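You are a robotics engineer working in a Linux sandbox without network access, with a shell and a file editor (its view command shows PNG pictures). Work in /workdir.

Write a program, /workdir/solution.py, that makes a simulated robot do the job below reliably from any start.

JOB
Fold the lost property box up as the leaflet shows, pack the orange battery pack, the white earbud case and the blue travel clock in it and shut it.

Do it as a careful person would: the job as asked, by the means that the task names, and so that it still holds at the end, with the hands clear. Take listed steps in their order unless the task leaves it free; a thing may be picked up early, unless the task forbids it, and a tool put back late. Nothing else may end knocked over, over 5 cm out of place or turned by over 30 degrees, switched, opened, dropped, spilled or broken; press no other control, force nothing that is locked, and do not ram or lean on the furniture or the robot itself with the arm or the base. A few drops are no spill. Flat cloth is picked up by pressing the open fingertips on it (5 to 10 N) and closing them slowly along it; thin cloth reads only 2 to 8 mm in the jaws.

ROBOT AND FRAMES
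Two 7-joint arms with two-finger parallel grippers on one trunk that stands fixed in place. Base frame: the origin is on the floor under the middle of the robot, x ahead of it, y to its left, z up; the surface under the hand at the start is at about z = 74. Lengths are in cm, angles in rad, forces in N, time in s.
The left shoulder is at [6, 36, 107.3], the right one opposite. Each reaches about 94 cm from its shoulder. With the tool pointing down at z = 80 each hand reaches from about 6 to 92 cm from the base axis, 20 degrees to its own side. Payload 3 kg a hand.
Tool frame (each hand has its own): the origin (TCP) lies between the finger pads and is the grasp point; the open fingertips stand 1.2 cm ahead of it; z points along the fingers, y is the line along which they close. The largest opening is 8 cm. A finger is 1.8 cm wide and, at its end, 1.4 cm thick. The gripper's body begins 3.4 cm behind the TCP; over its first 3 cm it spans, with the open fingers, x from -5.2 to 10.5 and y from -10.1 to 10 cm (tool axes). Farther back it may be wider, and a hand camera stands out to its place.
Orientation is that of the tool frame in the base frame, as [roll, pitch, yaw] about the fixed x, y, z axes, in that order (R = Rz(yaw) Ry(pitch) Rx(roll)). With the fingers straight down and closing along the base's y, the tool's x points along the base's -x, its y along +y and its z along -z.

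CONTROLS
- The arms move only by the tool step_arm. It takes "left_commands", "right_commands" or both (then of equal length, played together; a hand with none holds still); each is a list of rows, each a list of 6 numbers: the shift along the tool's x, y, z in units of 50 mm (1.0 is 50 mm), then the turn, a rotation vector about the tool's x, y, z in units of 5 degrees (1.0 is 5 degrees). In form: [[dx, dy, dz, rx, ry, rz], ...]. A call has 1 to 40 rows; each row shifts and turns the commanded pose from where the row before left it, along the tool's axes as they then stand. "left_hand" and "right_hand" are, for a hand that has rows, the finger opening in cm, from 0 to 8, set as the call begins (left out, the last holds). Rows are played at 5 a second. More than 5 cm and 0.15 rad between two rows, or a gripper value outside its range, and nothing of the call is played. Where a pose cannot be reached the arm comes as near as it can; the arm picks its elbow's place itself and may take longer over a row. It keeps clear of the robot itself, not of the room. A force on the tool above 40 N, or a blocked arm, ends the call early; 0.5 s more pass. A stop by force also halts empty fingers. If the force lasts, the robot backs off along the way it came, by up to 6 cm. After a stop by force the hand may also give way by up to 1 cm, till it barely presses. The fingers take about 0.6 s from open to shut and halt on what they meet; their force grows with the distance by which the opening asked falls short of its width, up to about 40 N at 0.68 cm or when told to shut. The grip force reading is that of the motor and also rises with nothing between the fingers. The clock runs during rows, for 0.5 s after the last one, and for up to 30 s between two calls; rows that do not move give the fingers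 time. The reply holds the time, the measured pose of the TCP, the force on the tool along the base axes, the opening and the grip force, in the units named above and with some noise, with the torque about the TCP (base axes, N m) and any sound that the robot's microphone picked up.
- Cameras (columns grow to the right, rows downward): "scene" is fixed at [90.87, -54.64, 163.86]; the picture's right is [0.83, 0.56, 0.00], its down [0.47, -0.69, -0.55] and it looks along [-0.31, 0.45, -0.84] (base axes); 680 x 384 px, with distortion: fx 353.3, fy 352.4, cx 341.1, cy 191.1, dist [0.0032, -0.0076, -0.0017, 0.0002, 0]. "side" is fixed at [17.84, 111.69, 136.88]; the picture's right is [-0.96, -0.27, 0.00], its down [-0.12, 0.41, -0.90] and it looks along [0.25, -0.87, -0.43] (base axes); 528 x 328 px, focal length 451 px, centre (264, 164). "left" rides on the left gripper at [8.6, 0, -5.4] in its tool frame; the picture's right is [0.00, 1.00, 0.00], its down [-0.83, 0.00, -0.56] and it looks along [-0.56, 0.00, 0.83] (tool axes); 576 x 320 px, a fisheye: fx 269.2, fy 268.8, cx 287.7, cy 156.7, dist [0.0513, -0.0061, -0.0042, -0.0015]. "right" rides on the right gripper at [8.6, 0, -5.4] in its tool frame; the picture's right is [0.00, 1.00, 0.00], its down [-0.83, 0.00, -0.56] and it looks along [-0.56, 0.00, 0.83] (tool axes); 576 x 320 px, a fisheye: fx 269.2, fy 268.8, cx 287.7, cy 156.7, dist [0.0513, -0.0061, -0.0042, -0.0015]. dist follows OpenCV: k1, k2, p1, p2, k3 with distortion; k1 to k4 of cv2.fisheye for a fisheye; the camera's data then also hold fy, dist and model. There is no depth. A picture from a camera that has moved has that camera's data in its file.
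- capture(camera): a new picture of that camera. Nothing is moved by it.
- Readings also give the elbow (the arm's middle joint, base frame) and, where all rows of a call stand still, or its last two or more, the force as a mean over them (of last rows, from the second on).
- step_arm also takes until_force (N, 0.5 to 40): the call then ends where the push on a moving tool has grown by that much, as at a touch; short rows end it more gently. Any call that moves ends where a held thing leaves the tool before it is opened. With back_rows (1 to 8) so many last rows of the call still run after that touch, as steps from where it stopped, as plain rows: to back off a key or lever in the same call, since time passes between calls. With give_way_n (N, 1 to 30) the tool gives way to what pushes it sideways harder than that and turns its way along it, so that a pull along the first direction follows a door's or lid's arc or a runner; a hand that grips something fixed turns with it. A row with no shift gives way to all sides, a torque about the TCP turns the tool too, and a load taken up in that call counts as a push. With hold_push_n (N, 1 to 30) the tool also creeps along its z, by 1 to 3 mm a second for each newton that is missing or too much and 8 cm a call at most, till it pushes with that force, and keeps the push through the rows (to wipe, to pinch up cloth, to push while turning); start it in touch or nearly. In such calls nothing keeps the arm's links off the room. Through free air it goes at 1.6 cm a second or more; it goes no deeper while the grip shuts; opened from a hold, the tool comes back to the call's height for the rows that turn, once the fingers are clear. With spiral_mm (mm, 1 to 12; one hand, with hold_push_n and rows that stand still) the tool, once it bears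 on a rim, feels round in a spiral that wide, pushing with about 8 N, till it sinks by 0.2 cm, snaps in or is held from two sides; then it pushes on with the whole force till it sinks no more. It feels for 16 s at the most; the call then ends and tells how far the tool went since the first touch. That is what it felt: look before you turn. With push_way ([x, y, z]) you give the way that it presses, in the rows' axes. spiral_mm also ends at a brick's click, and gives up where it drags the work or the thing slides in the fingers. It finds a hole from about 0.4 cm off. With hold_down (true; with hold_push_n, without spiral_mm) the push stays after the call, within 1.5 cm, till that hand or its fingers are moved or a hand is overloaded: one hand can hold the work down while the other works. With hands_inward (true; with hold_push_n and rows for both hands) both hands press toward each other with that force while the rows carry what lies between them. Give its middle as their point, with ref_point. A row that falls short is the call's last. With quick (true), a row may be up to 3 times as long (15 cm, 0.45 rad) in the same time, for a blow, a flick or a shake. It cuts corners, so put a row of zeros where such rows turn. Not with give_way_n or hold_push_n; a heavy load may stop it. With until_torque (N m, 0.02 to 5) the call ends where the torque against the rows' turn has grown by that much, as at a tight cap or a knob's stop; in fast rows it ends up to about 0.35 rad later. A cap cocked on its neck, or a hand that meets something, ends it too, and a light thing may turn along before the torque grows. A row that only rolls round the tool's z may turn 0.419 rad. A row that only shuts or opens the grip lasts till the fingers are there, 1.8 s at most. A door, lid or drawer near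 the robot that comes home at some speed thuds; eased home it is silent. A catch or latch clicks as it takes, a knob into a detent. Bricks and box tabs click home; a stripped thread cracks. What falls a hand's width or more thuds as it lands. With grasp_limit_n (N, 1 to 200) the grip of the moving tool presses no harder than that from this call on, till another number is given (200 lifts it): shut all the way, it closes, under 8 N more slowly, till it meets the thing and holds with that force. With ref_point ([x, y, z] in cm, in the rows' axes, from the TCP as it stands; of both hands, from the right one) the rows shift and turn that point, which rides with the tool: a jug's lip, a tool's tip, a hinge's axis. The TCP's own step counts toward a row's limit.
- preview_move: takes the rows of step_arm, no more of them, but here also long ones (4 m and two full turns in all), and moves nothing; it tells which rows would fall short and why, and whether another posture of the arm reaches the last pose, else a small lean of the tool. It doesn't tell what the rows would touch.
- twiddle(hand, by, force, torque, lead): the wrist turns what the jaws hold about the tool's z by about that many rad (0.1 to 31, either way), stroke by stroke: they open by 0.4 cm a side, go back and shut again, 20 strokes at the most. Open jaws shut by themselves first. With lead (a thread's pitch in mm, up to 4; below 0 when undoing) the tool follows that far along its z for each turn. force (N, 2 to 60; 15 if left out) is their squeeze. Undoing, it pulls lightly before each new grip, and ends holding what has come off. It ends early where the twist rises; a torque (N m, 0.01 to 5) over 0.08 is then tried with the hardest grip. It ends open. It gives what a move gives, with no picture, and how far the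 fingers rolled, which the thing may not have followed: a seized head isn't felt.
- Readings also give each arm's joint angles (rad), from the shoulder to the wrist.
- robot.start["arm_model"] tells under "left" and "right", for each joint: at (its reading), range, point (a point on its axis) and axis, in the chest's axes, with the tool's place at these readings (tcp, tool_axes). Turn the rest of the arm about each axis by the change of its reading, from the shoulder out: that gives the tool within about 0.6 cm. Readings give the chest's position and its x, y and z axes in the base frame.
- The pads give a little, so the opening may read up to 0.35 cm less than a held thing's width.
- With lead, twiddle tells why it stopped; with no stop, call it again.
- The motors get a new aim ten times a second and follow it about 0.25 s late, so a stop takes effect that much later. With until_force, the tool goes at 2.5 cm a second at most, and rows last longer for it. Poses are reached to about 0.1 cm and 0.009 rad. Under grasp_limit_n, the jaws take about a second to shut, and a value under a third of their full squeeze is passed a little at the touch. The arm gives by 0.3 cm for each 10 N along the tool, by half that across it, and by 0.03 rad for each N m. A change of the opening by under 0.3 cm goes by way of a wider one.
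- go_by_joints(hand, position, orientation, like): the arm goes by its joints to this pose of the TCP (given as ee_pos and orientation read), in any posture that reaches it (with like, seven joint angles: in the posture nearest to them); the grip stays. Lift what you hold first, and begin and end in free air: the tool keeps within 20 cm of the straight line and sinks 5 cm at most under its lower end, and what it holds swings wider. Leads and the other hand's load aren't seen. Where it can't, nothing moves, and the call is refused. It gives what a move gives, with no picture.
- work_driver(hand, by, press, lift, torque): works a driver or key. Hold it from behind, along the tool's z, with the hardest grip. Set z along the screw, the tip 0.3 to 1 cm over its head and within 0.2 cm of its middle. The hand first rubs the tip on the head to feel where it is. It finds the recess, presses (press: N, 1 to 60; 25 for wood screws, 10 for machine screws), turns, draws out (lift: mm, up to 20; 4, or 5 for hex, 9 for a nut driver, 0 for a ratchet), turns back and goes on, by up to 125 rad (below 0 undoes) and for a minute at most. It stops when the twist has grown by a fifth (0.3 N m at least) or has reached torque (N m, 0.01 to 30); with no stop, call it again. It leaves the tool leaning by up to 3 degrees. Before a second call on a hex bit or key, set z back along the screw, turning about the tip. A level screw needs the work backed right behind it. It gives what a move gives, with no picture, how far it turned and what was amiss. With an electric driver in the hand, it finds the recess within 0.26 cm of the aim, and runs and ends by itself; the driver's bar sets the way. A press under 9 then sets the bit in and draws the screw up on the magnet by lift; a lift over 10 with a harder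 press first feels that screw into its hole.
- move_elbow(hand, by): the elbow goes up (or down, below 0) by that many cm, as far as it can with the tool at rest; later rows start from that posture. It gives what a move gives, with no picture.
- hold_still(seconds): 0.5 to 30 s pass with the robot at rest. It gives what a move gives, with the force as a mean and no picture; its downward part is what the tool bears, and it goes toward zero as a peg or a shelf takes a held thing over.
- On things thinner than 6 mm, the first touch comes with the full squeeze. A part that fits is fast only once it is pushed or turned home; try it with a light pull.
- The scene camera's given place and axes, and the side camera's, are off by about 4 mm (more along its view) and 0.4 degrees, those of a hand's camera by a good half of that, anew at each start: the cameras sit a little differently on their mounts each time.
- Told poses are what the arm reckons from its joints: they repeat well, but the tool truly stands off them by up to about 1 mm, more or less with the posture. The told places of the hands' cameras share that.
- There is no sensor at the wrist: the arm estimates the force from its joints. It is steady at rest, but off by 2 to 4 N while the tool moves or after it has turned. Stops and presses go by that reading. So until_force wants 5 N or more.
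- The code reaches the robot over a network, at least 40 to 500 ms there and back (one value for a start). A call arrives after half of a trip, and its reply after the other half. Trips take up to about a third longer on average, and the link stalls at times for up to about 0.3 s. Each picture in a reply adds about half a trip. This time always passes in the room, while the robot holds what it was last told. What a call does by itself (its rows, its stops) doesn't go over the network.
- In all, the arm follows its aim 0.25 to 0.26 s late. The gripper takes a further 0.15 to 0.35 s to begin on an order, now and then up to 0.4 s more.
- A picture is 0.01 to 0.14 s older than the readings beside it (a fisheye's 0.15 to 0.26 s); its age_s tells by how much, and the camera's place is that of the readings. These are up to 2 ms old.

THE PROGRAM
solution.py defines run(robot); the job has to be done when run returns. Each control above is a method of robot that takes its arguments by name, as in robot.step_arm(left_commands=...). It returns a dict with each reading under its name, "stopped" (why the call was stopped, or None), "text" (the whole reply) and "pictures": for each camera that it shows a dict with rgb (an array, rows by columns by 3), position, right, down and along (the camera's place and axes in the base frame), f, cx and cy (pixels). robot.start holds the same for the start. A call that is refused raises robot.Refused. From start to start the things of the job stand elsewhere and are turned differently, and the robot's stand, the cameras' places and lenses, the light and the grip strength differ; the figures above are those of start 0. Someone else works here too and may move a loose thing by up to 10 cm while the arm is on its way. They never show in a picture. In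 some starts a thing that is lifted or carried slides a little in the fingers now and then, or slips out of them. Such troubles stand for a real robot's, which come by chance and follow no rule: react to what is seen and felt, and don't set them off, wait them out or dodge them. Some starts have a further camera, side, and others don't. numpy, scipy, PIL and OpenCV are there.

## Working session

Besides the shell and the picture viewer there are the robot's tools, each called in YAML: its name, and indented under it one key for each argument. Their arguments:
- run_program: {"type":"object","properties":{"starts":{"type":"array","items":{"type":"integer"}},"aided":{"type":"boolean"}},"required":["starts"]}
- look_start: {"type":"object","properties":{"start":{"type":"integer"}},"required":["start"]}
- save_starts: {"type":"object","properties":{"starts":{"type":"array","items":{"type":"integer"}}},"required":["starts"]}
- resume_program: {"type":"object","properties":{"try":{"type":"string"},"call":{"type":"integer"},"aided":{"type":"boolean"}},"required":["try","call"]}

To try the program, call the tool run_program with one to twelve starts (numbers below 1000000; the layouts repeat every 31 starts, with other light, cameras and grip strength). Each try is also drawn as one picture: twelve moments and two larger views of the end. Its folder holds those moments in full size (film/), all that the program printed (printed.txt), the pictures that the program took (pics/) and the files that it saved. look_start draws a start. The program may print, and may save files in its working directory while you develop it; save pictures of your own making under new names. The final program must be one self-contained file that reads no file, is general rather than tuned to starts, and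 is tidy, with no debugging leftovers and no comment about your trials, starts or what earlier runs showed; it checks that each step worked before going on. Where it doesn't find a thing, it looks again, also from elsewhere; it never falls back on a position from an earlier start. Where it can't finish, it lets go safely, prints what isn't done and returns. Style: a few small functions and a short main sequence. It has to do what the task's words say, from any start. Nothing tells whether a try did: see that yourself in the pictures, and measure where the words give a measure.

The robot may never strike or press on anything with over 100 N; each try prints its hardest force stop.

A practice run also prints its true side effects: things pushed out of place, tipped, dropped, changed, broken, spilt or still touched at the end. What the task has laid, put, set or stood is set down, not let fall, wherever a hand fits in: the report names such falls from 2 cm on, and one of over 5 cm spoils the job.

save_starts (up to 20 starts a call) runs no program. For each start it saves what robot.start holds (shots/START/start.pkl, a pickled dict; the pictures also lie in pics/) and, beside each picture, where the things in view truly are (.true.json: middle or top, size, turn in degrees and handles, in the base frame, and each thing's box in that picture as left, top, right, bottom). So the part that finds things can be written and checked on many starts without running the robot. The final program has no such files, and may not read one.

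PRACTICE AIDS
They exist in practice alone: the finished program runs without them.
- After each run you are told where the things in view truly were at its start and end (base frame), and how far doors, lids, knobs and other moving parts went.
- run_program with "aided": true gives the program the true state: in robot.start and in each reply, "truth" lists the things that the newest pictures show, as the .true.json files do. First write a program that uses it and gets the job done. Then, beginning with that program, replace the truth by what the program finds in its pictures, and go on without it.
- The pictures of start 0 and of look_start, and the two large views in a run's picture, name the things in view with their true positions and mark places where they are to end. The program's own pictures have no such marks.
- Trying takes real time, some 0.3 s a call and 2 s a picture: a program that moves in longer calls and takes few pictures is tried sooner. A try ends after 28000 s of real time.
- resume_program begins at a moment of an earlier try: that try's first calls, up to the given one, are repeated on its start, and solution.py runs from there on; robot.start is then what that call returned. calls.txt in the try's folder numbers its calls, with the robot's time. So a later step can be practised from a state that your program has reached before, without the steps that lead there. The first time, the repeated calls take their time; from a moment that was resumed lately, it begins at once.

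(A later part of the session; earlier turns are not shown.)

View /workdir/runs/086_start301/film.png

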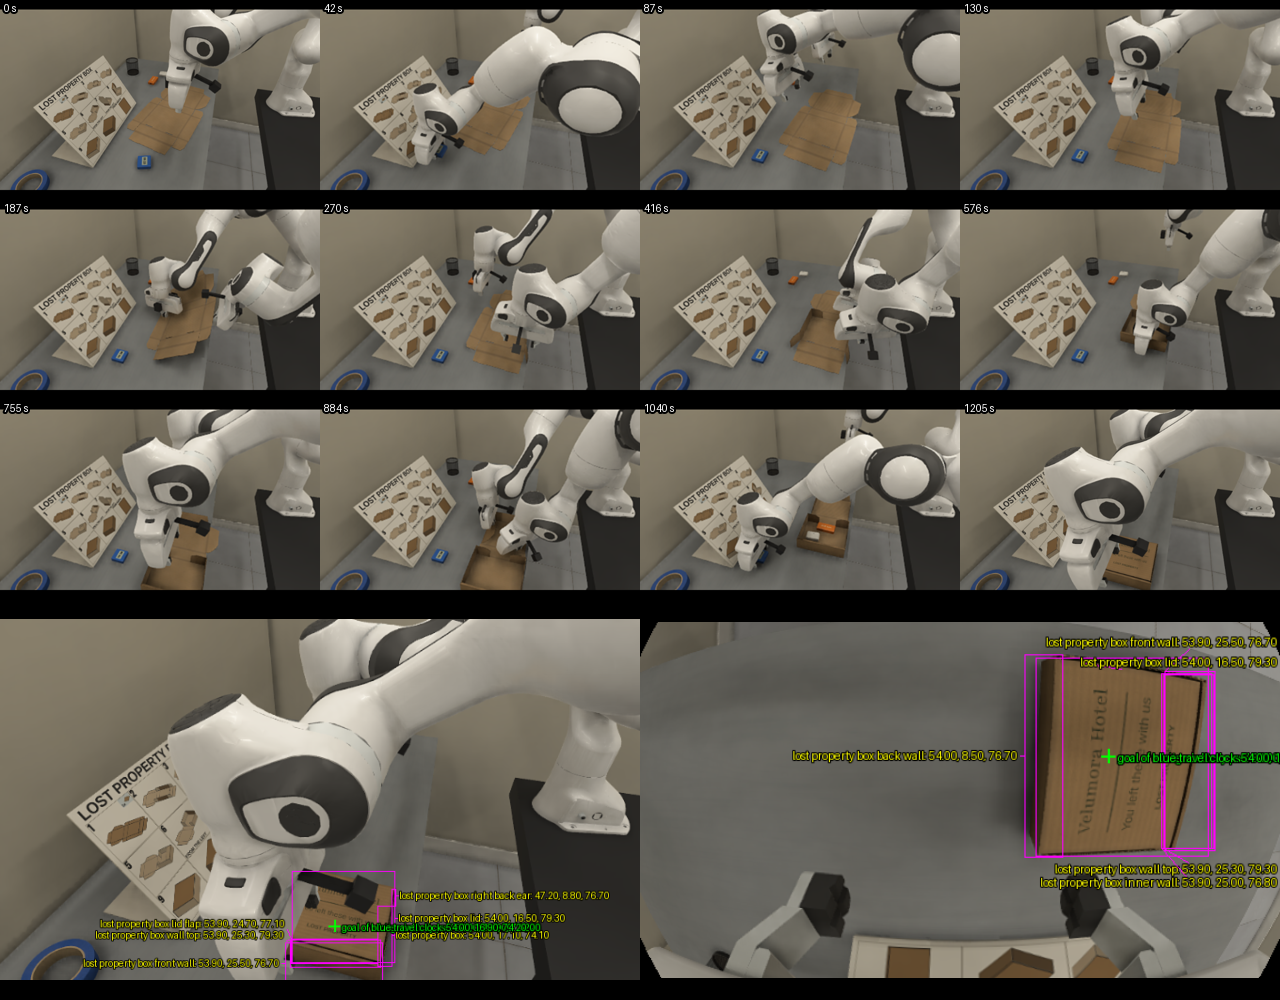

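```bash
cd /workdir; cmp solution.py tmp/final_v5.py
```

```text
(no output)
```

run_program:
  starts: [283,284,285,286,287,288,305]

```text
start 283: the program ran to its end; ended at 1161 s after 517 calls; force stops 0; side effects: none; picture: runs/087_start283/film.png
truly, at the start (base frame, cm): lost property box middle [65.6, -3.8, 74.1], turned -171.0 degrees; orange battery pack middle [78.1, -29.5, 75.2], turned 101.0 degrees; lost property box inside top [65.7, -3.9, 74.2], turned -171.0 degrees; white earbud case middle [55.1, -33.8, 75.2], turned -54.0 degrees; blue travel clock middle [61.8, 34.0, 74.9], turned -132.0 degrees; lost property box inner wall middle [63.0, 12.7, 74.1], turned to -0.0 degrees (shut 90.0, open 0.0); lost property box wall top middle [63.5, 10.0, 74.1], turned to -0.0 degrees (shut 90.0, open 0.0); lost property box right lid wing middle [57.9, -27.4, 74.1], turned to -0.0 degrees (shut 90.0, open 0.0); lost property box front wall middle [63.9, 7.2, 74.1], turned to -0.0 degrees (shut 90.0, open 0.0); lost property box right front ear middle [51.9, 5.3, 74.1], turned to -0.0 degrees (shut 90.0, open 0.0); lost property box right back ear middle [55.3, -16.5, 74.1], turned to 0.0 degrees (shut 90.0, open 0.0); lost property box left front ear middle [75.9, 9.1, 74.1], turned to 0.0 degrees (shut 90.0, open 0.0); lost property box lid middle [69.0, -25.3, 74.1], turned to -0.0 degrees (shut 90.0, open 0.0); lost property box lid flap middle [70.7, -35.5, 74.1], turned to 0.0 degrees (shut 90.0, open 0.0); lost property box right side middle [53.6, -5.7, 74.1], turned to -0.0 degrees (shut 90.0, open 0.0); lost property box back wall middle [67.4, -14.7, 74.1], turned to -0.0 degrees (shut 90.0, open 0.0)
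truly, at the end (base frame, cm): lost property box middle [59.1, 16.9, 74.1], turned -179.0 degrees; orange battery pack middle [59.0, 11.8, 75.2], turned -180.0 degrees; lost property box inside top [59.1, 16.8, 74.2], turned -179.0 degrees; white earbud case middle [63.7, 18.6, 75.3], turned 0.0 degrees; blue travel clock middle [54.4, 18.6, 75.1], turned -88.0 degrees; lost property box wall top middle [59.0, 25.1, 79.3], turned to 89.2 degrees (shut 90.0, open 0.0); lost property box front wall middle [59.0, 25.4, 76.7], turned to 89.5 degrees (shut 90.0, open 0.0); lost property box back wall middle [59.2, 8.3, 76.7], turned to 87.7 degrees (shut 90.0, open 0.0); lost property box lid flap middle [59.0, 24.5, 77.1], turned to 87.5 degrees (shut 90.0, open 0.0); lost property box inner wall middle [59.0, 24.8, 76.7], turned to 90.1 degrees (shut 90.0, open 0.0); lost property box left front ear middle [65.7, 25.2, 76.7], turned to 89.6 degrees (shut 90.0, open 0.0); lost property box left back ear middle [66.1, 8.7, 76.7], turned to 89.5 degrees (shut 90.0, open 0.0); lost property box right front ear middle [52.3, 25.0, 76.7], turned to 89.6 degrees (shut 90.0, open 0.0); lost property box right back ear middle [52.4, 8.5, 76.7], turned to 89.5 degrees (shut 90.0, open 0.0); lost property box lid middle [59.1, 16.3, 79.3], turned to 92.4 degrees (shut 90.0, open 0.0); lost property box left lid wing middle [68.2, 16.8, 77.2], turned to 94.3 degrees (shut 90.0, open 0.0)
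truly, parts that move: lost property box inner wall turns from 90 (shut) to 0 (open) degrees: -0 at the start, -0.1 to 102 on the way, 90.1 at the end; lost property box wall top turns from 90 (shut) to 0 (open) degrees: -0 at the start, -0.1 to 101.9 on the way, 89.2 at the end; lost property box right lid wing turns from 90 (shut) to 0 (open) degrees: -0 at the start, -0 to 158.5 on the way, 92.6 at the end; lost property box front wall turns from 90 (shut) to 0 (open) degrees: -0 at the start, -0.7 to 90.6 on the way, 89.5 at the end; lost property box right front ear turns from 90 (shut) to 0 (open) degrees: -0 at the start, -49.1 to 142.1 on the way, 89.6 at the end; lost property box right back ear turns from 90 (shut) to 0 (open) degrees: 0 at the start, -54.2 to 156.8 on the way, 89.5 at the end; lost property box left front ear turns from 90 (shut) to 0 (open) degrees: 0 at the start, -47.6 to 143.1 on the way, 89.6 at the end; lost property box lid turns from 90 (shut) to 0 (open) degrees: -0 at the start, -1 to 92.4 on the way, 92.4 at the end
pack the orange battery pack: the orange battery pack is not gripped where it was seen
The box is folded, packed and shut.

start 284: the program ran to its end; ended at 1155 s after 564 calls; force stops 0; side effects: none; picture: runs/087_start284/film.png
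truly, at the start (base frame, cm): lost property box middle [59.8, 7.4, 74.1], turned -165.0 degrees; orange battery pack middle [62.5, -32.8, 75.0], turned -149.0 degrees; lost property box inside top [59.8, 7.3, 74.2], turned -165.0 degrees; white earbud case middle [53.3, -27.5, 75.1], turned -90.0 degrees; blue travel clock middle [70.4, 37.9, 74.9], turned 2.0 degrees; lost property box right lid wing middle [54.7, -17.0, 74.1], turned to 0.0 degrees (shut 90.0, open 0.0); lost property box inner wall middle [55.4, 23.5, 74.1], turned to -0.0 degrees (shut 90.0, open 0.0); lost property box right back ear middle [50.9, -6.4, 74.1], turned to 0.0 degrees (shut 90.0, open 0.0); lost property box wall top middle [56.1, 20.8, 74.1], turned to -0.0 degrees (shut 90.0, open 0.0); lost property box lid middle [65.5, -13.6, 74.1], turned to 0.0 degrees (shut 90.0, open 0.0); lost property box front wall middle [56.8, 18.1, 74.1], turned to -0.0 degrees (shut 90.0, open 0.0); lost property box right front ear middle [45.1, 14.9, 74.1], turned to -0.0 degrees (shut 90.0, open 0.0); lost property box lid flap middle [68.2, -23.6, 74.1], turned to 0.0 degrees (shut 90.0, open 0.0); lost property box back wall middle [62.7, -3.3, 74.1], turned to -0.0 degrees (shut 90.0, open 0.0); lost property box left front ear middle [68.6, 21.3, 74.1], turned to -0.0 degrees (shut 90.0, open 0.0); lost property box right side middle [48.0, 4.2, 74.1], turned to 0.0 degrees (shut 90.0, open 0.0)
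truly, at the end (base frame, cm): lost property box middle [58.8, 17.0, 74.1], turned -179.0 degrees; orange battery pack middle [58.9, 12.3, 75.2], turned -179.0 degrees; lost property box inside top [58.8, 16.8, 74.2], turned -179.0 degrees; white earbud case middle [63.5, 19.1, 75.3], turned -2.0 degrees; blue travel clock middle [54.2, 19.2, 75.1], turned 2.0 degrees; lost property box wall top middle [58.7, 25.2, 79.3], turned to 86.4 degrees (shut 90.0, open 0.0); lost property box front wall middle [58.7, 25.4, 76.7], turned to 89.5 degrees (shut 90.0, open 0.0); lost property box lid flap middle [58.7, 24.6, 77.1], turned to 87.5 degrees (shut 90.0, open 0.0); lost property box back wall middle [58.9, 8.4, 76.7], turned to 87.7 degrees (shut 90.0, open 0.0); lost property box inner wall middle [58.7, 24.9, 76.8], turned to 92.7 degrees (shut 90.0, open 0.0); lost property box left front ear middle [65.4, 25.3, 76.6], turned to 89.6 degrees (shut 90.0, open 0.0); lost property box left back ear middle [65.7, 8.8, 76.6], turned to 89.5 degrees (shut 90.0, open 0.0); lost property box right front ear middle [52.0, 25.1, 76.7], turned to 89.6 degrees (shut 90.0, open 0.0); lost property box right back ear middle [52.1, 8.6, 76.7], turned to 89.5 degrees (shut 90.0, open 0.0); lost property box lid middle [58.8, 16.4, 79.3], turned to 92.4 degrees (shut 90.0, open 0.0); lost property box left lid wing middle [67.9, 16.9, 77.2], turned to 94.5 degrees (shut 90.0, open 0.0)
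truly, parts that move: lost property box right lid wing turns from 90 (shut) to 0 (open) degrees: 0 at the start, 0 to 157.9 on the way, 92 at the end; lost property box inner wall turns from 90 (shut) to 0 (open) degrees: -0 at the start, -0 to 103.3 on the way, 92.7 at the end; lost property box right back ear turns from 90 (shut) to 0 (open) degrees: 0 at the start, -54.6 to 158.7 on the way, 89.5 at the end; lost property box wall top turns from 90 (shut) to 0 (open) degrees: -0 at the start, -0 to 99.7 on the way, 86.4 at the end; lost property box lid turns from 90 (shut) to 0 (open) degrees: 0 at the start, -0.6 to 92.4 on the way, 92.4 at the end; lost property box front wall turns from 90 (shut) to 0 (open) degrees: -0 at the start, -0 to 90.6 on the way, 89.5 at the end; lost property box right front ear turns from 90 (shut) to 0 (open) degrees: -0 at the start, -48.4 to 141.4 on the way, 89.6 at the end; lost property box lid flap turns from 90 (shut) to 0 (open) degrees: 0 at the start, -2.4 to 119.1 on the way, 87.5 at the end
moving the white earbud case aside: the white earbud case is not gripped where it was seen
pack the orange battery pack: stopped in row 7 (right hand): the held thing left the tool; the commanded pose is now the measured one
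pack the orange battery pack: stopped in row 9 (right hand): the held thing left the tool; the commanded pose is now the measured one
The box is folded, packed and shut.

start 285: the program ran to its end; ended at 1059 s after 511 calls; force stops 0; side effects: none; picture: runs/087_start285/film.png
truly, at the start (base frame, cm): lost property box middle [65.6, -3.0, 74.1], turned 178.0 degrees; orange battery pack middle [66.9, -49.6, 75.0], turned -17.0 degrees; lost property box inside top [65.6, -3.1, 74.2], turned 178.0 degrees; white earbud case middle [71.8, -37.5, 75.3], turned 125.0 degrees; blue travel clock middle [62.4, 25.5, 74.9], turned -118.0 degrees; lost property box right lid wing middle [53.4, -24.6, 74.1], turned to 0.0 degrees (shut 90.0, open 0.0); lost property box lid flap middle [64.3, -35.0, 74.1], turned to -0.0 degrees (shut 90.0, open 0.0); lost property box lid middle [64.7, -24.7, 74.1], turned to 0.0 degrees (shut 90.0, open 0.0); lost property box right back ear middle [53.0, -13.5, 74.1], turned to 0.0 degrees (shut 90.0, open 0.0); lost property box back wall middle [65.1, -14.0, 74.1], turned to -0.0 degrees (shut 90.0, open 0.0); lost property box right front ear middle [53.9, 8.7, 74.1], turned to -0.0 degrees (shut 90.0, open 0.0); lost property box left lid wing middle [76.0, -25.6, 74.1], turned to 0.0 degrees (shut 90.0, open 0.0); lost property box inner wall middle [66.3, 13.7, 74.1], turned to -0.0 degrees (shut 90.0, open 0.0); lost property box wall top middle [66.1, 10.9, 74.1], turned to -0.0 degrees (shut 90.0, open 0.0); lost property box front wall middle [66.0, 8.1, 74.1], turned to -0.0 degrees (shut 90.0, open 0.0); lost property box right side middle [53.4, -2.5, 74.1], turned to -0.0 degrees (shut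 90.0, open 0.0)
truly, at the end (base frame, cm): lost property box middle [59.2, 17.0, 74.1], turned -179.0 degrees; orange battery pack middle [59.3, 11.9, 75.2], turned 1.0 degrees; lost property box inside top [59.2, 16.8, 74.2], turned -179.0 degrees; white earbud case middle [63.6, 18.6, 75.3], turned -179.0 degrees; blue travel clock middle [54.5, 18.6, 75.1], turned -89.0 degrees; lost property box wall top middle [59.1, 25.2, 79.3], turned to 86.3 degrees (shut 90.0, open 0.0); lost property box back wall middle [59.4, 8.4, 76.7], turned to 87.7 degrees (shut 90.0, open 0.0); lost property box lid flap middle [59.1, 24.6, 77.1], turned to 87.5 degrees (shut 90.0, open 0.0); lost property box front wall middle [59.1, 25.4, 76.7], turned to 89.5 degrees (shut 90.0, open 0.0); lost property box inner wall middle [59.1, 24.9, 76.8], turned to 92.9 degrees (shut 90.0, open 0.0); lost property box left front ear middle [65.8, 25.3, 76.7], turned to 89.6 degrees (shut 90.0, open 0.0); lost property box left back ear middle [66.2, 8.8, 76.7], turned to 89.5 degrees (shut 90.0, open 0.0); lost property box right back ear middle [52.5, 8.6, 76.7], turned to 89.5 degrees (shut 90.0, open 0.0); lost property box right front ear middle [52.4, 25.1, 76.7], turned to 89.6 degrees (shut 90.0, open 0.0); lost property box lid middle [59.2, 16.4, 79.3], turned to 92.3 degrees (shut 90.0, open 0.0); lost property box left lid wing middle [68.3, 16.9, 77.2], turned to 94.5 degrees (shut 90.0, open 0.0)
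truly, parts that move: lost property box right lid wing turns from 90 (shut) to 0 (open) degrees: 0 at the start, 0 to 157.8 on the way, 92.3 at the end; lost property box lid flap turns from 90 (shut) to 0 (open) degrees: -0 at the start, -0.5 to 120.4 on the way, 87.5 at the end; lost property box lid turns from 90 (shut) to 0 (open) degrees: 0 at the start, -0.4 to 92.3 on the way, 92.3 at the end; lost property box right back ear turns from 90 (shut) to 0 (open) degrees: 0 at the start, -58.9 to 158.7 on the way, 89.5 at the end; lost property box back wall turns from 90 (shut) to 0 (open) degrees: -0 at the start, -1.4 to 90.5 on the way, 87.7 at the end; lost property box right front ear turns from 90 (shut) to 0 (open) degrees: -0 at the start, -54.8 to 141.1 on the way, 89.6 at the end; lost property box left lid wing turns from 90 (shut) to 0 (open) degrees: 0 at the start, -0.1 to 161.8 on the way, 94.5 at the end; lost property box inner wall turns from 90 (shut) to 0 (open) degrees: -0 at the start, -0 to 105.7 on the way, 92.9 at the end
pack the orange battery pack: stopped in row 8 (right hand): the held thing left the tool; the commanded pose is now the measured one
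The box is folded, packed and shut.

start 286: the program ran to its end; ended at 1123 s after 467 calls; force stops 0; side effects: none; picture: runs/087_start286/film.png
truly, at the start (base frame, cm): lost property box middle [69.6, 15.1, 74.1], turned -173.0 degrees; orange battery pack middle [76.6, -26.3, 75.0], turned -4.0 degrees; lost property box inside top [69.7, 15.0, 74.2], turned -173.0 degrees; white earbud case middle [73.4, -38.3, 75.1], turned -81.0 degrees; blue travel clock middle [63.2, 42.4, 74.9], turned -10.0 degrees; lost property box right lid wing middle [61.1, -8.2, 74.1], turned to 0.0 degrees (shut 90.0, open 0.0); lost property box lid flap middle [73.5, -16.7, 74.1], turned to 0.0 degrees (shut 90.0, open 0.0); lost property box right front ear middle [56.2, 24.7, 74.1], turned to -0.0 degrees (shut 90.0, open 0.0); lost property box right side middle [57.5, 13.6, 74.1], turned to 0.0 degrees (shut 90.0, open 0.0); lost property box lid middle [72.3, -6.5, 74.1], turned to 0.0 degrees (shut 90.0, open 0.0); lost property box right back ear middle [58.9, 2.7, 74.1], turned to 0.0 degrees (shut 90.0, open 0.0); lost property box front wall middle [68.3, 26.1, 74.1], turned to -0.0 degrees (shut 90.0, open 0.0); lost property box wall top middle [68.0, 28.9, 74.1], turned to -0.0 degrees (shut 90.0, open 0.0); lost property box inner wall middle [67.6, 31.7, 74.1], turned to -0.0 degrees (shut 90.0, open 0.0); lost property box back wall middle [71.0, 4.1, 74.1], turned to -0.0 degrees (shut 90.0, open 0.0); lost property box left lid wing middle [83.6, -5.5, 74.1], turned to 0.0 degrees (shut 90.0, open 0.0)
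truly, at the end (base frame, cm): lost property box middle [58.4, 17.1, 74.1], turned -179.0 degrees; orange battery pack middle [58.8, 12.1, 75.2], turned 1.0 degrees; lost property box inside top [58.4, 17.0, 74.2], turned -179.0 degrees; white earbud case middle [62.9, 18.9, 75.3], turned 2.0 degrees; blue travel clock middle [53.8, 18.8, 75.1], turned 0.0 degrees; lost property box wall top middle [58.3, 25.4, 79.3], turned to 88.4 degrees (shut 90.0, open 0.0); lost property box back wall middle [58.5, 8.6, 76.7], turned to 87.7 degrees (shut 90.0, open 0.0); lost property box front wall middle [58.3, 25.6, 76.7], turned to 89.5 degrees (shut 90.0, open 0.0); lost property box lid flap middle [58.3, 24.8, 76.9], turned to 87.0 degrees (shut 90.0, open 0.0); lost property box inner wall middle [58.3, 25.1, 76.8], turned to 90.8 degrees (shut 90.0, open 0.0); lost property box left front ear middle [65.0, 25.5, 76.7], turned to 89.6 degrees (shut 90.0, open 0.0); lost property box left back ear middle [65.3, 9.0, 76.7], turned to 89.5 degrees (shut 90.0, open 0.0); lost property box right front ear middle [51.6, 25.3, 76.7], turned to 89.6 degrees (shut 90.0, open 0.0); lost property box right back ear middle [51.7, 8.8, 76.7], turned to 89.5 degrees (shut 90.0, open 0.0); lost property box lid middle [58.4, 16.6, 79.2], turned to 92.9 degrees (shut 90.0, open 0.0); lost property box left lid wing middle [67.5, 17.0, 77.2], turned to 94.1 degrees (shut 90.0, open 0.0)
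truly, parts that move: lost property box right lid wing turns from 90 (shut) to 0 (open) degrees: 0 at the start, 0 to 156.9 on the way, 91.9 at the end; lost property box lid flap turns from 90 (shut) to 0 (open) degrees: 0 at the start, -1.1 to 119.5 on the way, 87 at the end; lost property box right front ear turns from 90 (shut) to 0 (open) degrees: -0 at the start, -40.8 to 141.7 on the way, 89.6 at the end; lost property box right side turns from 90 (shut) to 0 (open) degrees: 0 at the start, 0 to 154.5 on the way, 89.7 at the end; lost property box lid turns from 90 (shut) to 0 (open) degrees: 0 at the start, -0.4 to 92.9 on the way, 92.9 at the end; lost property box right back ear turns from 90 (shut) to 0 (open) degrees: 0 at the start, -46.7 to 157.5 on the way, 89.5 at the end; lost property box front wall turns from 90 (shut) to 0 (open) degrees: -0 at the start, -0 to 90.7 on the way, 89.5 at the end; lost property box wall top turns from 90 (shut) to 0 (open) degrees: -0 at the start, -0.1 to 99.3 on the way, 88.4 at the end
The box is folded, packed and shut.

start 287: the program ran to its end; ended at 1098 s after 487 calls; force stops 0; side effects: none; picture: runs/087_start287/film.png
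truly, at the start (base frame, cm): lost property box middle [63.1, 13.8, 74.1], turned -173.0 degrees; orange battery pack middle [56.1, -20.5, 75.1], turned -177.0 degrees; lost property box inside top [63.1, 13.7, 74.2], turned -173.0 degrees; white earbud case middle [57.6, -32.7, 75.1], turned 160.0 degrees; blue travel clock middle [73.4, 40.7, 74.9], turned 104.0 degrees; lost property box wall top middle [61.3, 27.6, 74.1], turned to -0.0 degrees (shut 90.0, open 0.0); lost property box inner wall middle [60.9, 30.4, 74.1], turned to -0.0 degrees (shut 90.0, open 0.0); lost property box front wall middle [61.7, 24.8, 74.1], turned to -0.0 degrees (shut 90.0, open 0.0); lost property box right front ear middle [49.6, 23.3, 74.1], turned to 0.0 degrees (shut 90.0, open 0.0); lost property box lid flap middle [67.2, -18.0, 74.1], turned to -0.0 degrees (shut 90.0, open 0.0); lost property box right lid wing middle [54.7, -9.6, 74.1], turned to 0.0 degrees (shut 90.0, open 0.0); lost property box left front ear middle [73.7, 26.4, 74.1], turned to -0.0 degrees (shut 90.0, open 0.0); lost property box right side middle [51.0, 12.2, 74.1], turned to 0.0 degrees (shut 90.0, open 0.0); lost property box lid middle [65.9, -7.8, 74.1], turned to -0.0 degrees (shut 90.0, open 0.0); lost property box left side middle [75.2, 15.4, 74.1], turned to -0.0 degrees (shut 90.0, open 0.0); lost property box right back ear middle [52.4, 1.3, 74.1], turned to 0.0 degrees (shut 90.0, open 0.0)
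truly, at the end (base frame, cm): lost property box middle [53.7, 17.0, 74.1], turned -179.0 degrees; orange battery pack middle [53.9, 12.0, 75.2], turned -177.0 degrees; lost property box inside top [53.7, 16.8, 74.2], turned -179.0 degrees; white earbud case middle [58.3, 18.9, 75.3], turned -179.0 degrees; blue travel clock middle [49.0, 18.7, 75.1], turned 91.0 degrees; lost property box wall top middle [53.5, 25.2, 79.3], turned to 86.9 degrees (shut 90.0, open 0.0); lost property box back wall middle [53.8, 8.4, 76.7], turned to 87.7 degrees (shut 90.0, open 0.0); lost property box lid flap middle [53.5, 24.6, 77.1], turned to 87.7 degrees (shut 90.0, open 0.0); lost property box front wall middle [53.5, 25.4, 76.7], turned to 89.5 degrees (shut 90.0, open 0.0); lost property box inner wall middle [53.5, 24.9, 76.8], turned to 92.3 degrees (shut 90.0, open 0.0); lost property box left back ear middle [60.7, 8.9, 76.7], turned to 89.5 degrees (shut 90.0, open 0.0); lost property box left front ear middle [60.2, 25.3, 76.7], turned to 89.6 degrees (shut 90.0, open 0.0); lost property box right front ear middle [46.8, 25.1, 76.7], turned to 89.6 degrees (shut 90.0, open 0.0); lost property box right back ear middle [47.0, 8.6, 76.7], turned to 89.5 degrees (shut 90.0, open 0.0); lost property box lid middle [53.7, 16.4, 79.3], turned to 92.1 degrees (shut 90.0, open 0.0); lost property box left lid wing middle [62.8, 17.0, 77.3], turned to 93.7 degrees (shut 90.0, open 0.0)
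truly, parts that move: lost property box wall top turns from 90 (shut) to 0 (open) degrees: -0 at the start, -0 to 99.4 on the way, 86.9 at the end; lost property box inner wall turns from 90 (shut) to 0 (open) degrees: -0 at the start, -0 to 105.2 on the way, 92.3 at the end; lost property box front wall turns from 90 (shut) to 0 (open) degrees: -0 at the start, -0 to 90.6 on the way, 89.5 at the end; lost property box right front ear turns from 90 (shut) to 0 (open) degrees: 0 at the start, -51.5 to 140.9 on the way, 89.6 at the end; lost property box lid flap turns from 90 (shut) to 0 (open) degrees: -0 at the start, -0.6 to 120 on the way, 87.7 at the end; lost property box right lid wing turns from 90 (shut) to 0 (open) degrees: 0 at the start, 0 to 159.1 on the way, 93 at the end; lost property box left front ear turns from 90 (shut) to 0 (open) degrees: -0 at the start, -53.9 to 141.6 on the way, 89.6 at the end; lost property box right side turns from 90 (shut) to 0 (open) degrees: 0 at the start, 0 to 156.9 on the way, 90 at the end
The box is folded, packed and shut.

start 288: the program ran to its end; ended at 1121 s after 524 calls; force stops 0; side effects: none; picture: runs/087_start288/film.png
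truly, at the start (base frame, cm): lost property box middle [69.0, 12.4, 74.1], turned 169.0 degrees; orange battery pack middle [62.8, -29.1, 75.0], turned -27.0 degrees; lost property box inside top [69.0, 12.3, 74.2], turned 169.0 degrees; white earbud case middle [75.9, -31.5, 75.1], turned 41.0 degrees; blue travel clock middle [57.3, 37.8, 74.9], turned 130.0 degrees; lost property box right side middle [57.0, 14.6, 74.1], turned to 0.0 degrees (shut 90.0, open 0.0); lost property box right front ear middle [59.1, 25.6, 74.1], turned to -0.0 degrees (shut 90.0, open 0.0); lost property box lid flap middle [63.2, -19.1, 74.1], turned to 0.0 degrees (shut 90.0, open 0.0); lost property box right back ear middle [55.1, 3.8, 74.1], turned to 0.0 degrees (shut 90.0, open 0.0); lost property box front wall middle [71.1, 23.3, 74.1], turned to -0.0 degrees (shut 90.0, open 0.0); lost property box wall top middle [71.6, 26.1, 74.1], turned to -0.0 degrees (shut 90.0, open 0.0); lost property box inner wall middle [72.1, 28.8, 74.1], turned to -0.0 degrees (shut 90.0, open 0.0); lost property box lid middle [65.1, -9.0, 74.1], turned to 0.0 degrees (shut 90.0, open 0.0); lost property box right lid wing middle [53.9, -7.3, 74.1], turned to 0.0 degrees (shut 90.0, open 0.0); lost property box back wall middle [67.0, 1.5, 74.1], turned to -0.0 degrees (shut 90.0, open 0.0); lost property box left lid wing middle [76.1, -11.4, 74.1], turned to 0.0 degrees (shut 90.0, open 0.0)
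truly, at the end (base frame, cm): lost property box middle [58.7, 16.9, 74.1], turned -179.0 degrees; orange battery pack middle [58.9, 11.9, 75.2], turned 0.0 degrees; lost property box inside top [58.7, 16.8, 74.2], turned -179.0 degrees; white earbud case middle [63.3, 18.7, 75.3], turned 1.0 degrees; blue travel clock middle [54.1, 18.7, 75.1], turned 91.0 degrees; lost property box wall top middle [58.6, 25.2, 79.3], turned to 85.6 degrees (shut 90.0, open 0.0); lost property box front wall middle [58.6, 25.4, 76.7], turned to 89.5 degrees (shut 90.0, open 0.0); lost property box lid flap middle [58.6, 24.6, 77.0], turned to 87.4 degrees (shut 90.0, open 0.0); lost property box back wall middle [58.8, 8.4, 76.7], turned to 87.7 degrees (shut 90.0, open 0.0); lost property box inner wall middle [58.6, 24.9, 76.8], turned to 93.6 degrees (shut 90.0, open 0.0); lost property box left front ear middle [65.3, 25.3, 76.7], turned to 89.6 degrees (shut 90.0, open 0.0); lost property box left back ear middle [65.6, 8.8, 76.7], turned to 89.5 degrees (shut 90.0, open 0.0); lost property box right front ear middle [51.9, 25.1, 76.7], turned to 89.6 degrees (shut 90.0, open 0.0); lost property box right back ear middle [52.0, 8.6, 76.7], turned to 89.5 degrees (shut 90.0, open 0.0); lost property box lid middle [58.7, 16.4, 79.3], turned to 92.5 degrees (shut 90.0, open 0.0); lost property box left lid wing middle [67.8, 16.9, 77.2], turned to 93.6 degrees (shut 90.0, open 0.0)
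truly, parts that move: lost property box right side turns from 90 (shut) to 0 (open) degrees: 0 at the start, 0 to 155.1 on the way, 90 at the end; lost property box right front ear turns from 90 (shut) to 0 (open) degrees: -0 at the start, -45.3 to 140.9 on the way, 89.6 at the end; lost property box lid flap turns from 90 (shut) to 0 (open) degrees: 0 at the start, -0.2 to 120.1 on the way, 87.4 at the end; lost property box right back ear turns from 90 (shut) to 0 (open) degrees: 0 at the start, -49.4 to 159.9 on the way, 89.5 at the end; lost property box front wall turns from 90 (shut) to 0 (open) degrees: -0 at the start, -0 to 90.6 on the way, 89.5 at the end; lost property box wall top turns from 90 (shut) to 0 (open) degrees: -0 at the start, -0 to 99.5 on the way, 85.6 at the end; lost property box inner wall turns from 90 (shut) to 0 (open) degrees: -0 at the start, -0 to 107.2 on the way, 93.6 at the end; lost property box lid turns from 90 (shut) to 0 (open) degrees: 0 at the start, -0.8 to 92.5 on the way, 92.5 at the end
moving the orange battery pack aside: the orange battery pack is not gripped where it was seen
The box is folded, packed and shut.

start 305: the program ran to its end; ended at 1141 s after 518 calls; force stops 2, the hardest at 40 N; side effects: none; picture: runs/087_start305/film.png
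truly, at the start (base frame, cm): lost property box middle [65.4, -13.2, 74.1], turned 22.0 degrees; orange battery pack middle [85.8, -37.2, 75.0], turned -130.0 degrees; lost property box inside top [65.4, -13.1, 74.2], turned 22.0 degrees; white earbud case middle [81.8, -48.7, 75.1], turned -31.0 degrees; blue travel clock middle [51.5, 25.2, 74.9], turned 57.0 degrees; lost property box right lid wing middle [67.4, 11.6, 74.1], turned to 0.0 degrees (shut 90.0, open 0.0); lost property box lid flap middle [53.2, 16.4, 74.1], turned to 0.0 degrees (shut 90.0, open 0.0); lost property box lid middle [57.1, 6.9, 74.1], turned to 0.0 degrees (shut 90.0, open 0.0); lost property box back wall middle [61.2, -3.0, 74.1], turned to -0.0 degrees (shut 90.0, open 0.0); lost property box right back ear middle [72.5, 1.6, 74.1], turned to 0.0 degrees (shut 90.0, open 0.0); lost property box left lid wing middle [46.5, 2.9, 74.1], turned to 0.0 degrees (shut 90.0, open 0.0); lost property box left back ear middle [50.0, -7.7, 74.1], turned to 0.0 degrees (shut 90.0, open 0.0); lost property box right side middle [76.7, -8.5, 74.1], turned to 0.0 degrees (shut 90.0, open 0.0); lost property box left side middle [54.1, -17.9, 74.1], turned to 0.0 degrees (shut 90.0, open 0.0)
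truly, at the end (base frame, cm): lost property box middle [58.6, -16.7, 74.1], turned -1.0 degrees; orange battery pack middle [58.8, -11.7, 75.2], turned 179.0 degrees; lost property box inside top [58.6, -16.6, 74.2], turned -1.0 degrees; white earbud case middle [63.2, -18.4, 75.3], turned 0.0 degrees; blue travel clock middle [54.0, -18.4, 75.1], turned 90.0 degrees; lost property box wall top middle [58.5, -25.0, 79.3], turned to 85.8 degrees (shut 90.0, open 0.0); lost property box back wall middle [58.8, -8.2, 76.7], turned to 87.7 degrees (shut 90.0, open 0.0); lost property box front wall middle [58.5, -25.2, 76.7], turned to 89.5 degrees (shut 90.0, open 0.0); lost property box lid flap middle [58.5, -24.3, 76.9], turned to 87.1 degrees (shut 90.0, open 0.0); lost property box inner wall middle [58.5, -24.7, 76.8], turned to 93.4 degrees (shut 90.0, open 0.0); lost property box right front ear middle [65.2, -25.0, 76.7], turned to 89.6 degrees (shut 90.0, open 0.0); lost property box right back ear middle [65.6, -8.6, 76.6], turned to 89.5 degrees (shut 90.0, open 0.0); lost property box left front ear middle [51.9, -24.9, 76.7], turned to 89.6 degrees (shut 90.0, open 0.0); lost property box left back ear middle [51.9, -8.4, 76.7], turned to 89.5 degrees (shut 90.0, open 0.0); lost property box lid middle [58.6, -16.2, 79.2], turned to 92.8 degrees (shut 90.0, open 0.0); lost property box right lid wing middle [67.7, -16.6, 77.2], turned to 94.9 degrees (shut 90.0, open 0.0)
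truly, parts that move: lost property box right lid wing turns from 90 (shut) to 0 (open) degrees: 0 at the start, -0.1 to 162.2 on the way, 94.9 at the end; lost property box lid flap turns from 90 (shut) to 0 (open) degrees: 0 at the start, -0.6 to 119.6 on the way, 87.1 at the end; lost property box lid turns from 90 (shut) to 0 (open) degrees: 0 at the start, -0.8 to 92.8 on the way, 92.8 at the end; lost property box back wall turns from 90 (shut) to 0 (open) degrees: -0 at the start, -0.8 to 90.5 on the way, 87.7 at the end; lost property box right back ear turns from 90 (shut) to 0 (open) degrees: 0 at the start, -48.9 to 158.5 on the way, 89.5 at the end; lost property box left lid wing turns from 90 (shut) to 0 (open) degrees: 0 at the start, 0 to 158.6 on the way, 93 at the end; lost property box left back ear turns from 90 (shut) to 0 (open) degrees: 0 at the start, -63.2 to 157.3 on the way, 89.5 at the end; lost property box right side turns from 90 (shut) to 0 (open) degrees: 0 at the start, -0.1 to 155.3 on the way, 90.5 at the end
pressing the tabs home: stopped in row 30 (right hand): the force on the tool passed its limit at 40 N (the readings are from after the stop); the commanded pose is now the measured one
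pressing the tabs home: stopped in row 34 (right hand): the force on the tool passed its limit at 40 N (the readings are from after the stop); the commanded pose is now the measured one
pack the white earbud case: the fingers had no room beside the white earbud case
The box is folded, packed and shut.
```

View /workdir/runs/087_start305/film.png

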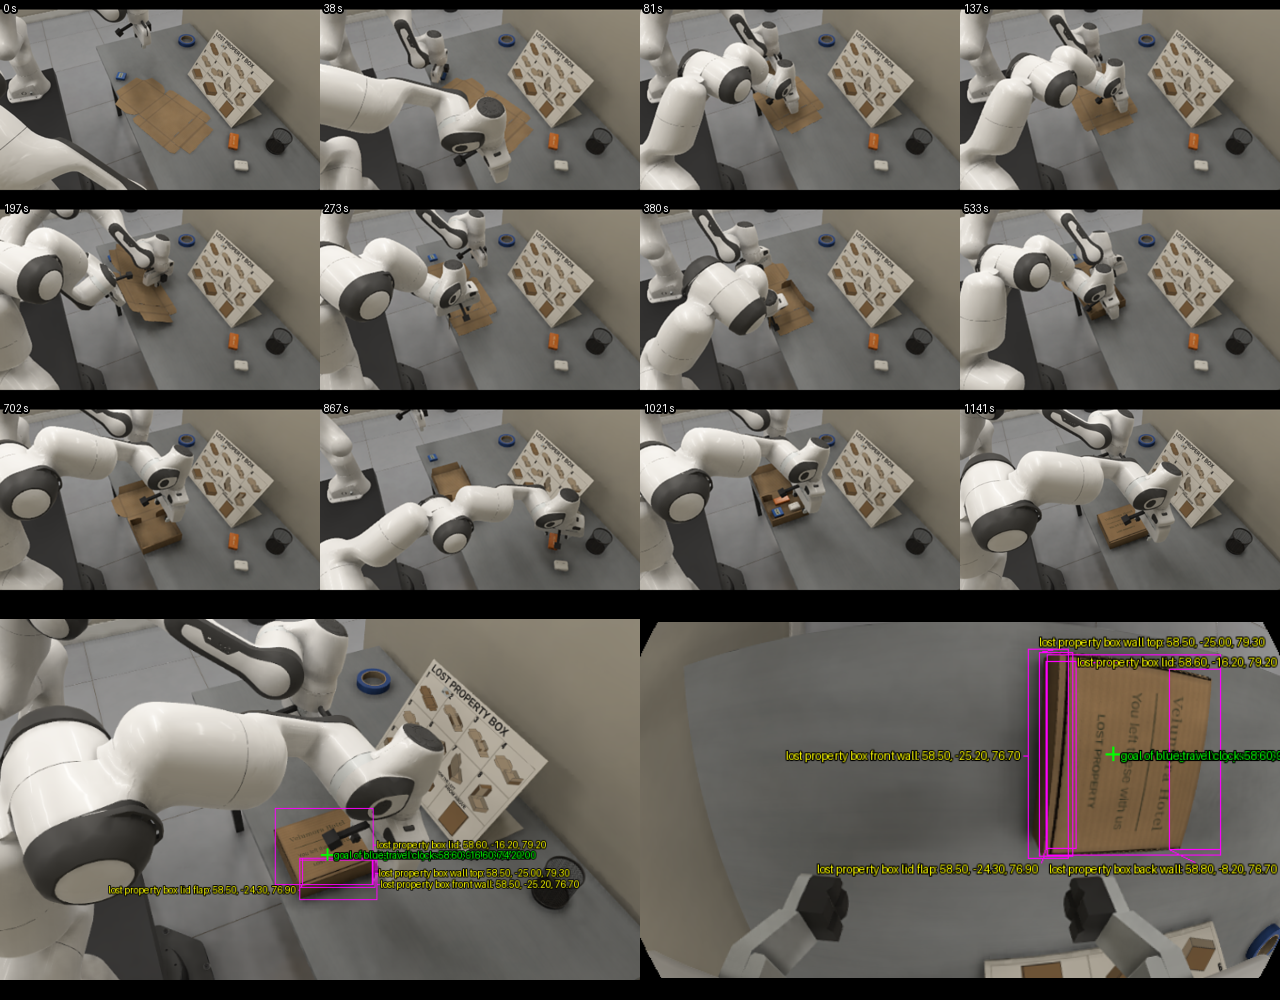

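```bash
cd /workdir; cmp solution.py tmp/final_v5.py && echo same; grep -nE "^import|^from" solution.py; grep -nE "#" solution.py | cut -c1-150; grep -nEi "truth|pickle|open\(|imread|imwrite|trial|debug|start [0-9]" solution.py; tail -32 solution.py; for d in runs/086_* runs/087_*; do echo "$d: $(grep -c 'left the tool' $d/printed.txt) slips, $(grep -c 'not gripped\|no room' $d/printed.txt) regrips, $(grep -c 'passed its limit' $d/printed.txt) stops"; done
```

```text
same
7:import functools
8:import itertools
9:import math
10:import re
12:import cv2
13:import numpy as np
14:from scipy.optimize import least_squares
15:from scipy.spatial.transform import Rotation
20:TABLE = 74.0                    # height of the table top
21:REACH = 78.0                    # level distance from the shoulder that an upright hand reaches well
22:FARTHEST = 88.5                 # and that the tip of a far-leaning hand reaches
23:TIP = (0, 0, 1.2)               # middle of the fingertips, in the tool frame
24:TOE = (-0.9, 0, 1.2)            # their edge on the side away from the camera
29:THINGS = {                      # length, width, height
44:# ---------------------------------------------------------------- geometry
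123:# ---------------------------------------------------------------- moving the arms
272:# ---------------------------------------------------------------- the shape of the box
327:# ---------------------------------------------------------------- pictures
421:# ---------------------------------------------------------------- finding the table
460:# ---------------------------------------------------------------- finding the box
584:# ---------------------------------------------------------------- finding the things
620:# ---------------------------------------------------------------- handling the card
757:# ---------------------------------------------------------------- the folds
992:# ---------------------------------------------------------------- what is known
1098:# ---------------------------------------------------------------- the things
1374:# ---------------------------------------------------------------- the steps of the leaflet

    def is_down(least):
        return job.lid_swing() >= least and max(sticking_out(view, job.box, job.angles) for view in job.views) < 0.02

    job.achieve('close the lid', close, lambda: is_down(168), 0)
    job.achieve('press the lid shut', lambda _: press_lid(job.arms, job.box), lambda: is_down(178), 0)


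STEPS = [
    ('finding the box and the things', survey),
    ('making room', clear_the_table),
    ('bringing the blank to the edge', bring_blank),
    ('the sides', fold_sides),
    ('the ears', fold_ears),
    ('the front wall', fold_front),
    ('the back wall and the flap', fold_back),
    ('the wings', fold_wings),
    ('packing', pack),
    ('shutting the lid', shut),
]


def run(robot):
    job = Job(robot)
    for n, (_, step) in enumerate(STEPS):
        try:
            step(job)
        except Exception as reason:
            print(f'Stopped: {reason}. Not done: ' + ', '.join(what for what, _ in STEPS[n:]) + '.')
            job.arms.back_off()
            return
    print('The box is folded, packed and shut.')
runs/086_start279: 0 slips, 0 regrips, 0 stops
runs/086_start280: 0 slips, 0 regrips, 0 stops
runs/086_start281: 0 slips, 1 regrips, 0 stops
runs/086_start282: 1 slips, 1 regrips, 1 stops
runs/086_start291: 1 slips, 1 regrips, 0 stops
runs/086_start301: 0 slips, 0 regrips, 1 stops
runs/087_start283: 0 slips, 1 regrips, 0 stops
runs/087_start284: 2 slips, 1 regrips, 0 stops
runs/087_start285: 1 slips, 0 regrips, 0 stops
runs/087_start286: 0 slips, 0 regrips, 0 stops
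runs/087_start287: 0 slips, 0 regrips, 0 stops
runs/087_start288: 0 slips, 1 regrips, 0 stops
runs/087_start305: 0 slips, 1 regrips, 2 stops
```

```bash
cd /workdir && for d in runs/*_start130 runs/*_start156 runs/*_start172 runs/076_start270; do echo "== $d"; tail -4 $d/printed.txt | cut -c1-260; done
```

```text
== runs/053_start130
moving the blue travel clock aside: the blue travel clock is not gripped where it was seen
close the lid: stopped in row 19 (left hand): the force on the tool passed its limit at 40 N (the readings are from after the stop); the commanded pose is now the measured one
Stopped: could not press the lid shut. Not done: shutting the lid.
== runs/054_start130
while backing off: the left hand fell short by 4.1 cm
Stopped: the box is not to be seen. Not done: the sides, the ears, the front wall, the back wall and the flap, the wings, packing, shutting the lid.
  !![192] back_off: left hand out of reach, approached as far as the arm can: row 2 (row 2: joint 5, 6 at its end (1 is at the shoulder); short by 1.1 cm and 0.0 rad)
while backing off: the left hand fell short by 4.2 cm
== runs/055_start130
start [ 0.54 11.98 22.43] F [ 0.  0. -0.] 8.0 0.0 FW=90 WT=86 IW=93 lid=1 flap=69 NW=93 NFE=90 FS=91 FW=94 FBE=91 FFE=90
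rest [ 2.31  2.95 11.04] F [-2. -1. -0.] 0.0 27.8 BW=36 lid=107 flap=66 NS=89 NW=103 NBE=91 FS=89 FW=103 FBE=172
rest [ 2.31  2.95 11.04] F [-2. -1. -0.] 0.0 27.5
rest [ 2.31  2.95 11.04] F [-2. -1. -1.] 0.0 27.9
== runs/056_start130
back [ 5.98 -9.18 23.1 ] F [-2. -1. -1.] 0.0 27.5 BW=83 lid=9
back [  6.02 -17.32  21.8 ] F [-1.  1.  0.] 0.0 27.7 lid=7
back [  6.04 -24.59  17.92] F [-1.  0. -1.] 0.0 27.5 lid=4
back [  6.01 -30.26  11.65] F [-1.  1. -1.] 0.0 27.7 lid=3
== runs/057_start130
[54.8 18.1 74. ] -270.0 {'FW': 1.1, 'WT': 87.6, 'IW': 92.9, 'BW': 79.7, 'lid': 13.5, 'flap': 2.5, 'NS': 89.2, 'NFE': 89.6, 'FS': 90.7, 'FBE': 91.6}
away [  6.11 -14.99  25.9 ] F [-1. -1. -2.] 0.0 29.4 BW=16 lid=-0 NBE=91
away [  6.03 -28.95  28.85] F [-1.  1. -1.] 0.0 29.4 flap=1
{'FW': 1.1, 'WT': 87.0, 'IW': 92.2, 'BW': 15.9, 'lid': -0.3, 'flap': 1.3, 'NS': 89.2, 'NW': 0.1, 'NBE': 91.2, 'NFE': 89.6, 'FS': 90.7, 'FBE': 91.6, 'FFE': 89.6}
== runs/058_start130
left [0.02 8.18 3.  ] F [-2.  8.  2.] 0.64 38.1 FW=90 WT=87 IW=93 BW=1 lid=133 NS=89 NBE=91 NFE=90 FS=91 FW=1 FBE=92
right [  5.92 -10.04   4.2 ] F [ 0. -8.  3.] 0.0 29.9
[54.9 18.4 74. ] -269.0 {'FW': 1.1, 'WT': 87.2, 'IW': 93.3, 'BW': 0.6, 'lid': 133.0, 'NS': 89.2, 'NBE': 91.2, 'NFE': 90.0, 'FS': 90.7, 'FBE': 91.5}
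== runs/059_start130
75 [-12.08   7.02   3.79] F [-3.  2. -4.] 0.0 29.6 NS=71
    FE z [74.1, 74.1] 0.288
90 [-10.95   7.02   3.88] F [-4.  3. -4.] 0.0 29.8 NS=85
    FE z [74.1, 74.1] 0.3
== runs/062_start156
pack the orange battery pack: the right hand fell short by 2.4 cm
pack the orange battery pack: the right hand fell short by 2.1 cm
pack the orange battery pack: the right hand fell short by 1.5 cm
Stopped: could not pack the orange battery pack. Not done: packing, shutting the lid.
== runs/064_start156
moving the white earbud case aside: stopped in row 11 (right hand): the held thing left the tool; the commanded pose is now the measured one
raise the back wall: stopped in row 8 (left hand): the force on the tool passed its limit at 42 N (the readings are from after the stop); the commanded pose is now the measured one
DROP orang at (2.6,7.9) call 548 -> [3.  5.7 2.3] yaw=-87 FAILED
Stopped: could not pack the orange battery pack. Not done: packing, shutting the lid. [3]
== runs/065_start156
DROP white at (5.7,-8.6) call 647 -> [  0.8 -11.2   2.4] yaw=-15 FAILED
Stopped: the white earbud case is not to be seen. Not done: packing, shutting the lid. [2, 2, 2, 1]
== runs/071_start172
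Stopped: could not slide the blank to the edge. Not done: bringing the blank to the edge, the sides, the ears, the front wall, the back wall and the flap, the wings, packing, shutting the lid.
== runs/076_start270
roll the front wall over: stopped in row 3 (left hand): the force on the tool passed its limit at 48 N (the readings are from after the stop); the commanded pose is now the measured one
roll the front wall over: stopped in row 3 (left hand): the force on the tool passed its limit at 46 N (the readings are from after the stop); the commanded pose is now the measured one
Stopped: could not roll the front wall over. Not done: the front wall, the back wall and the flap, the wings, packing, shutting the lid.
```

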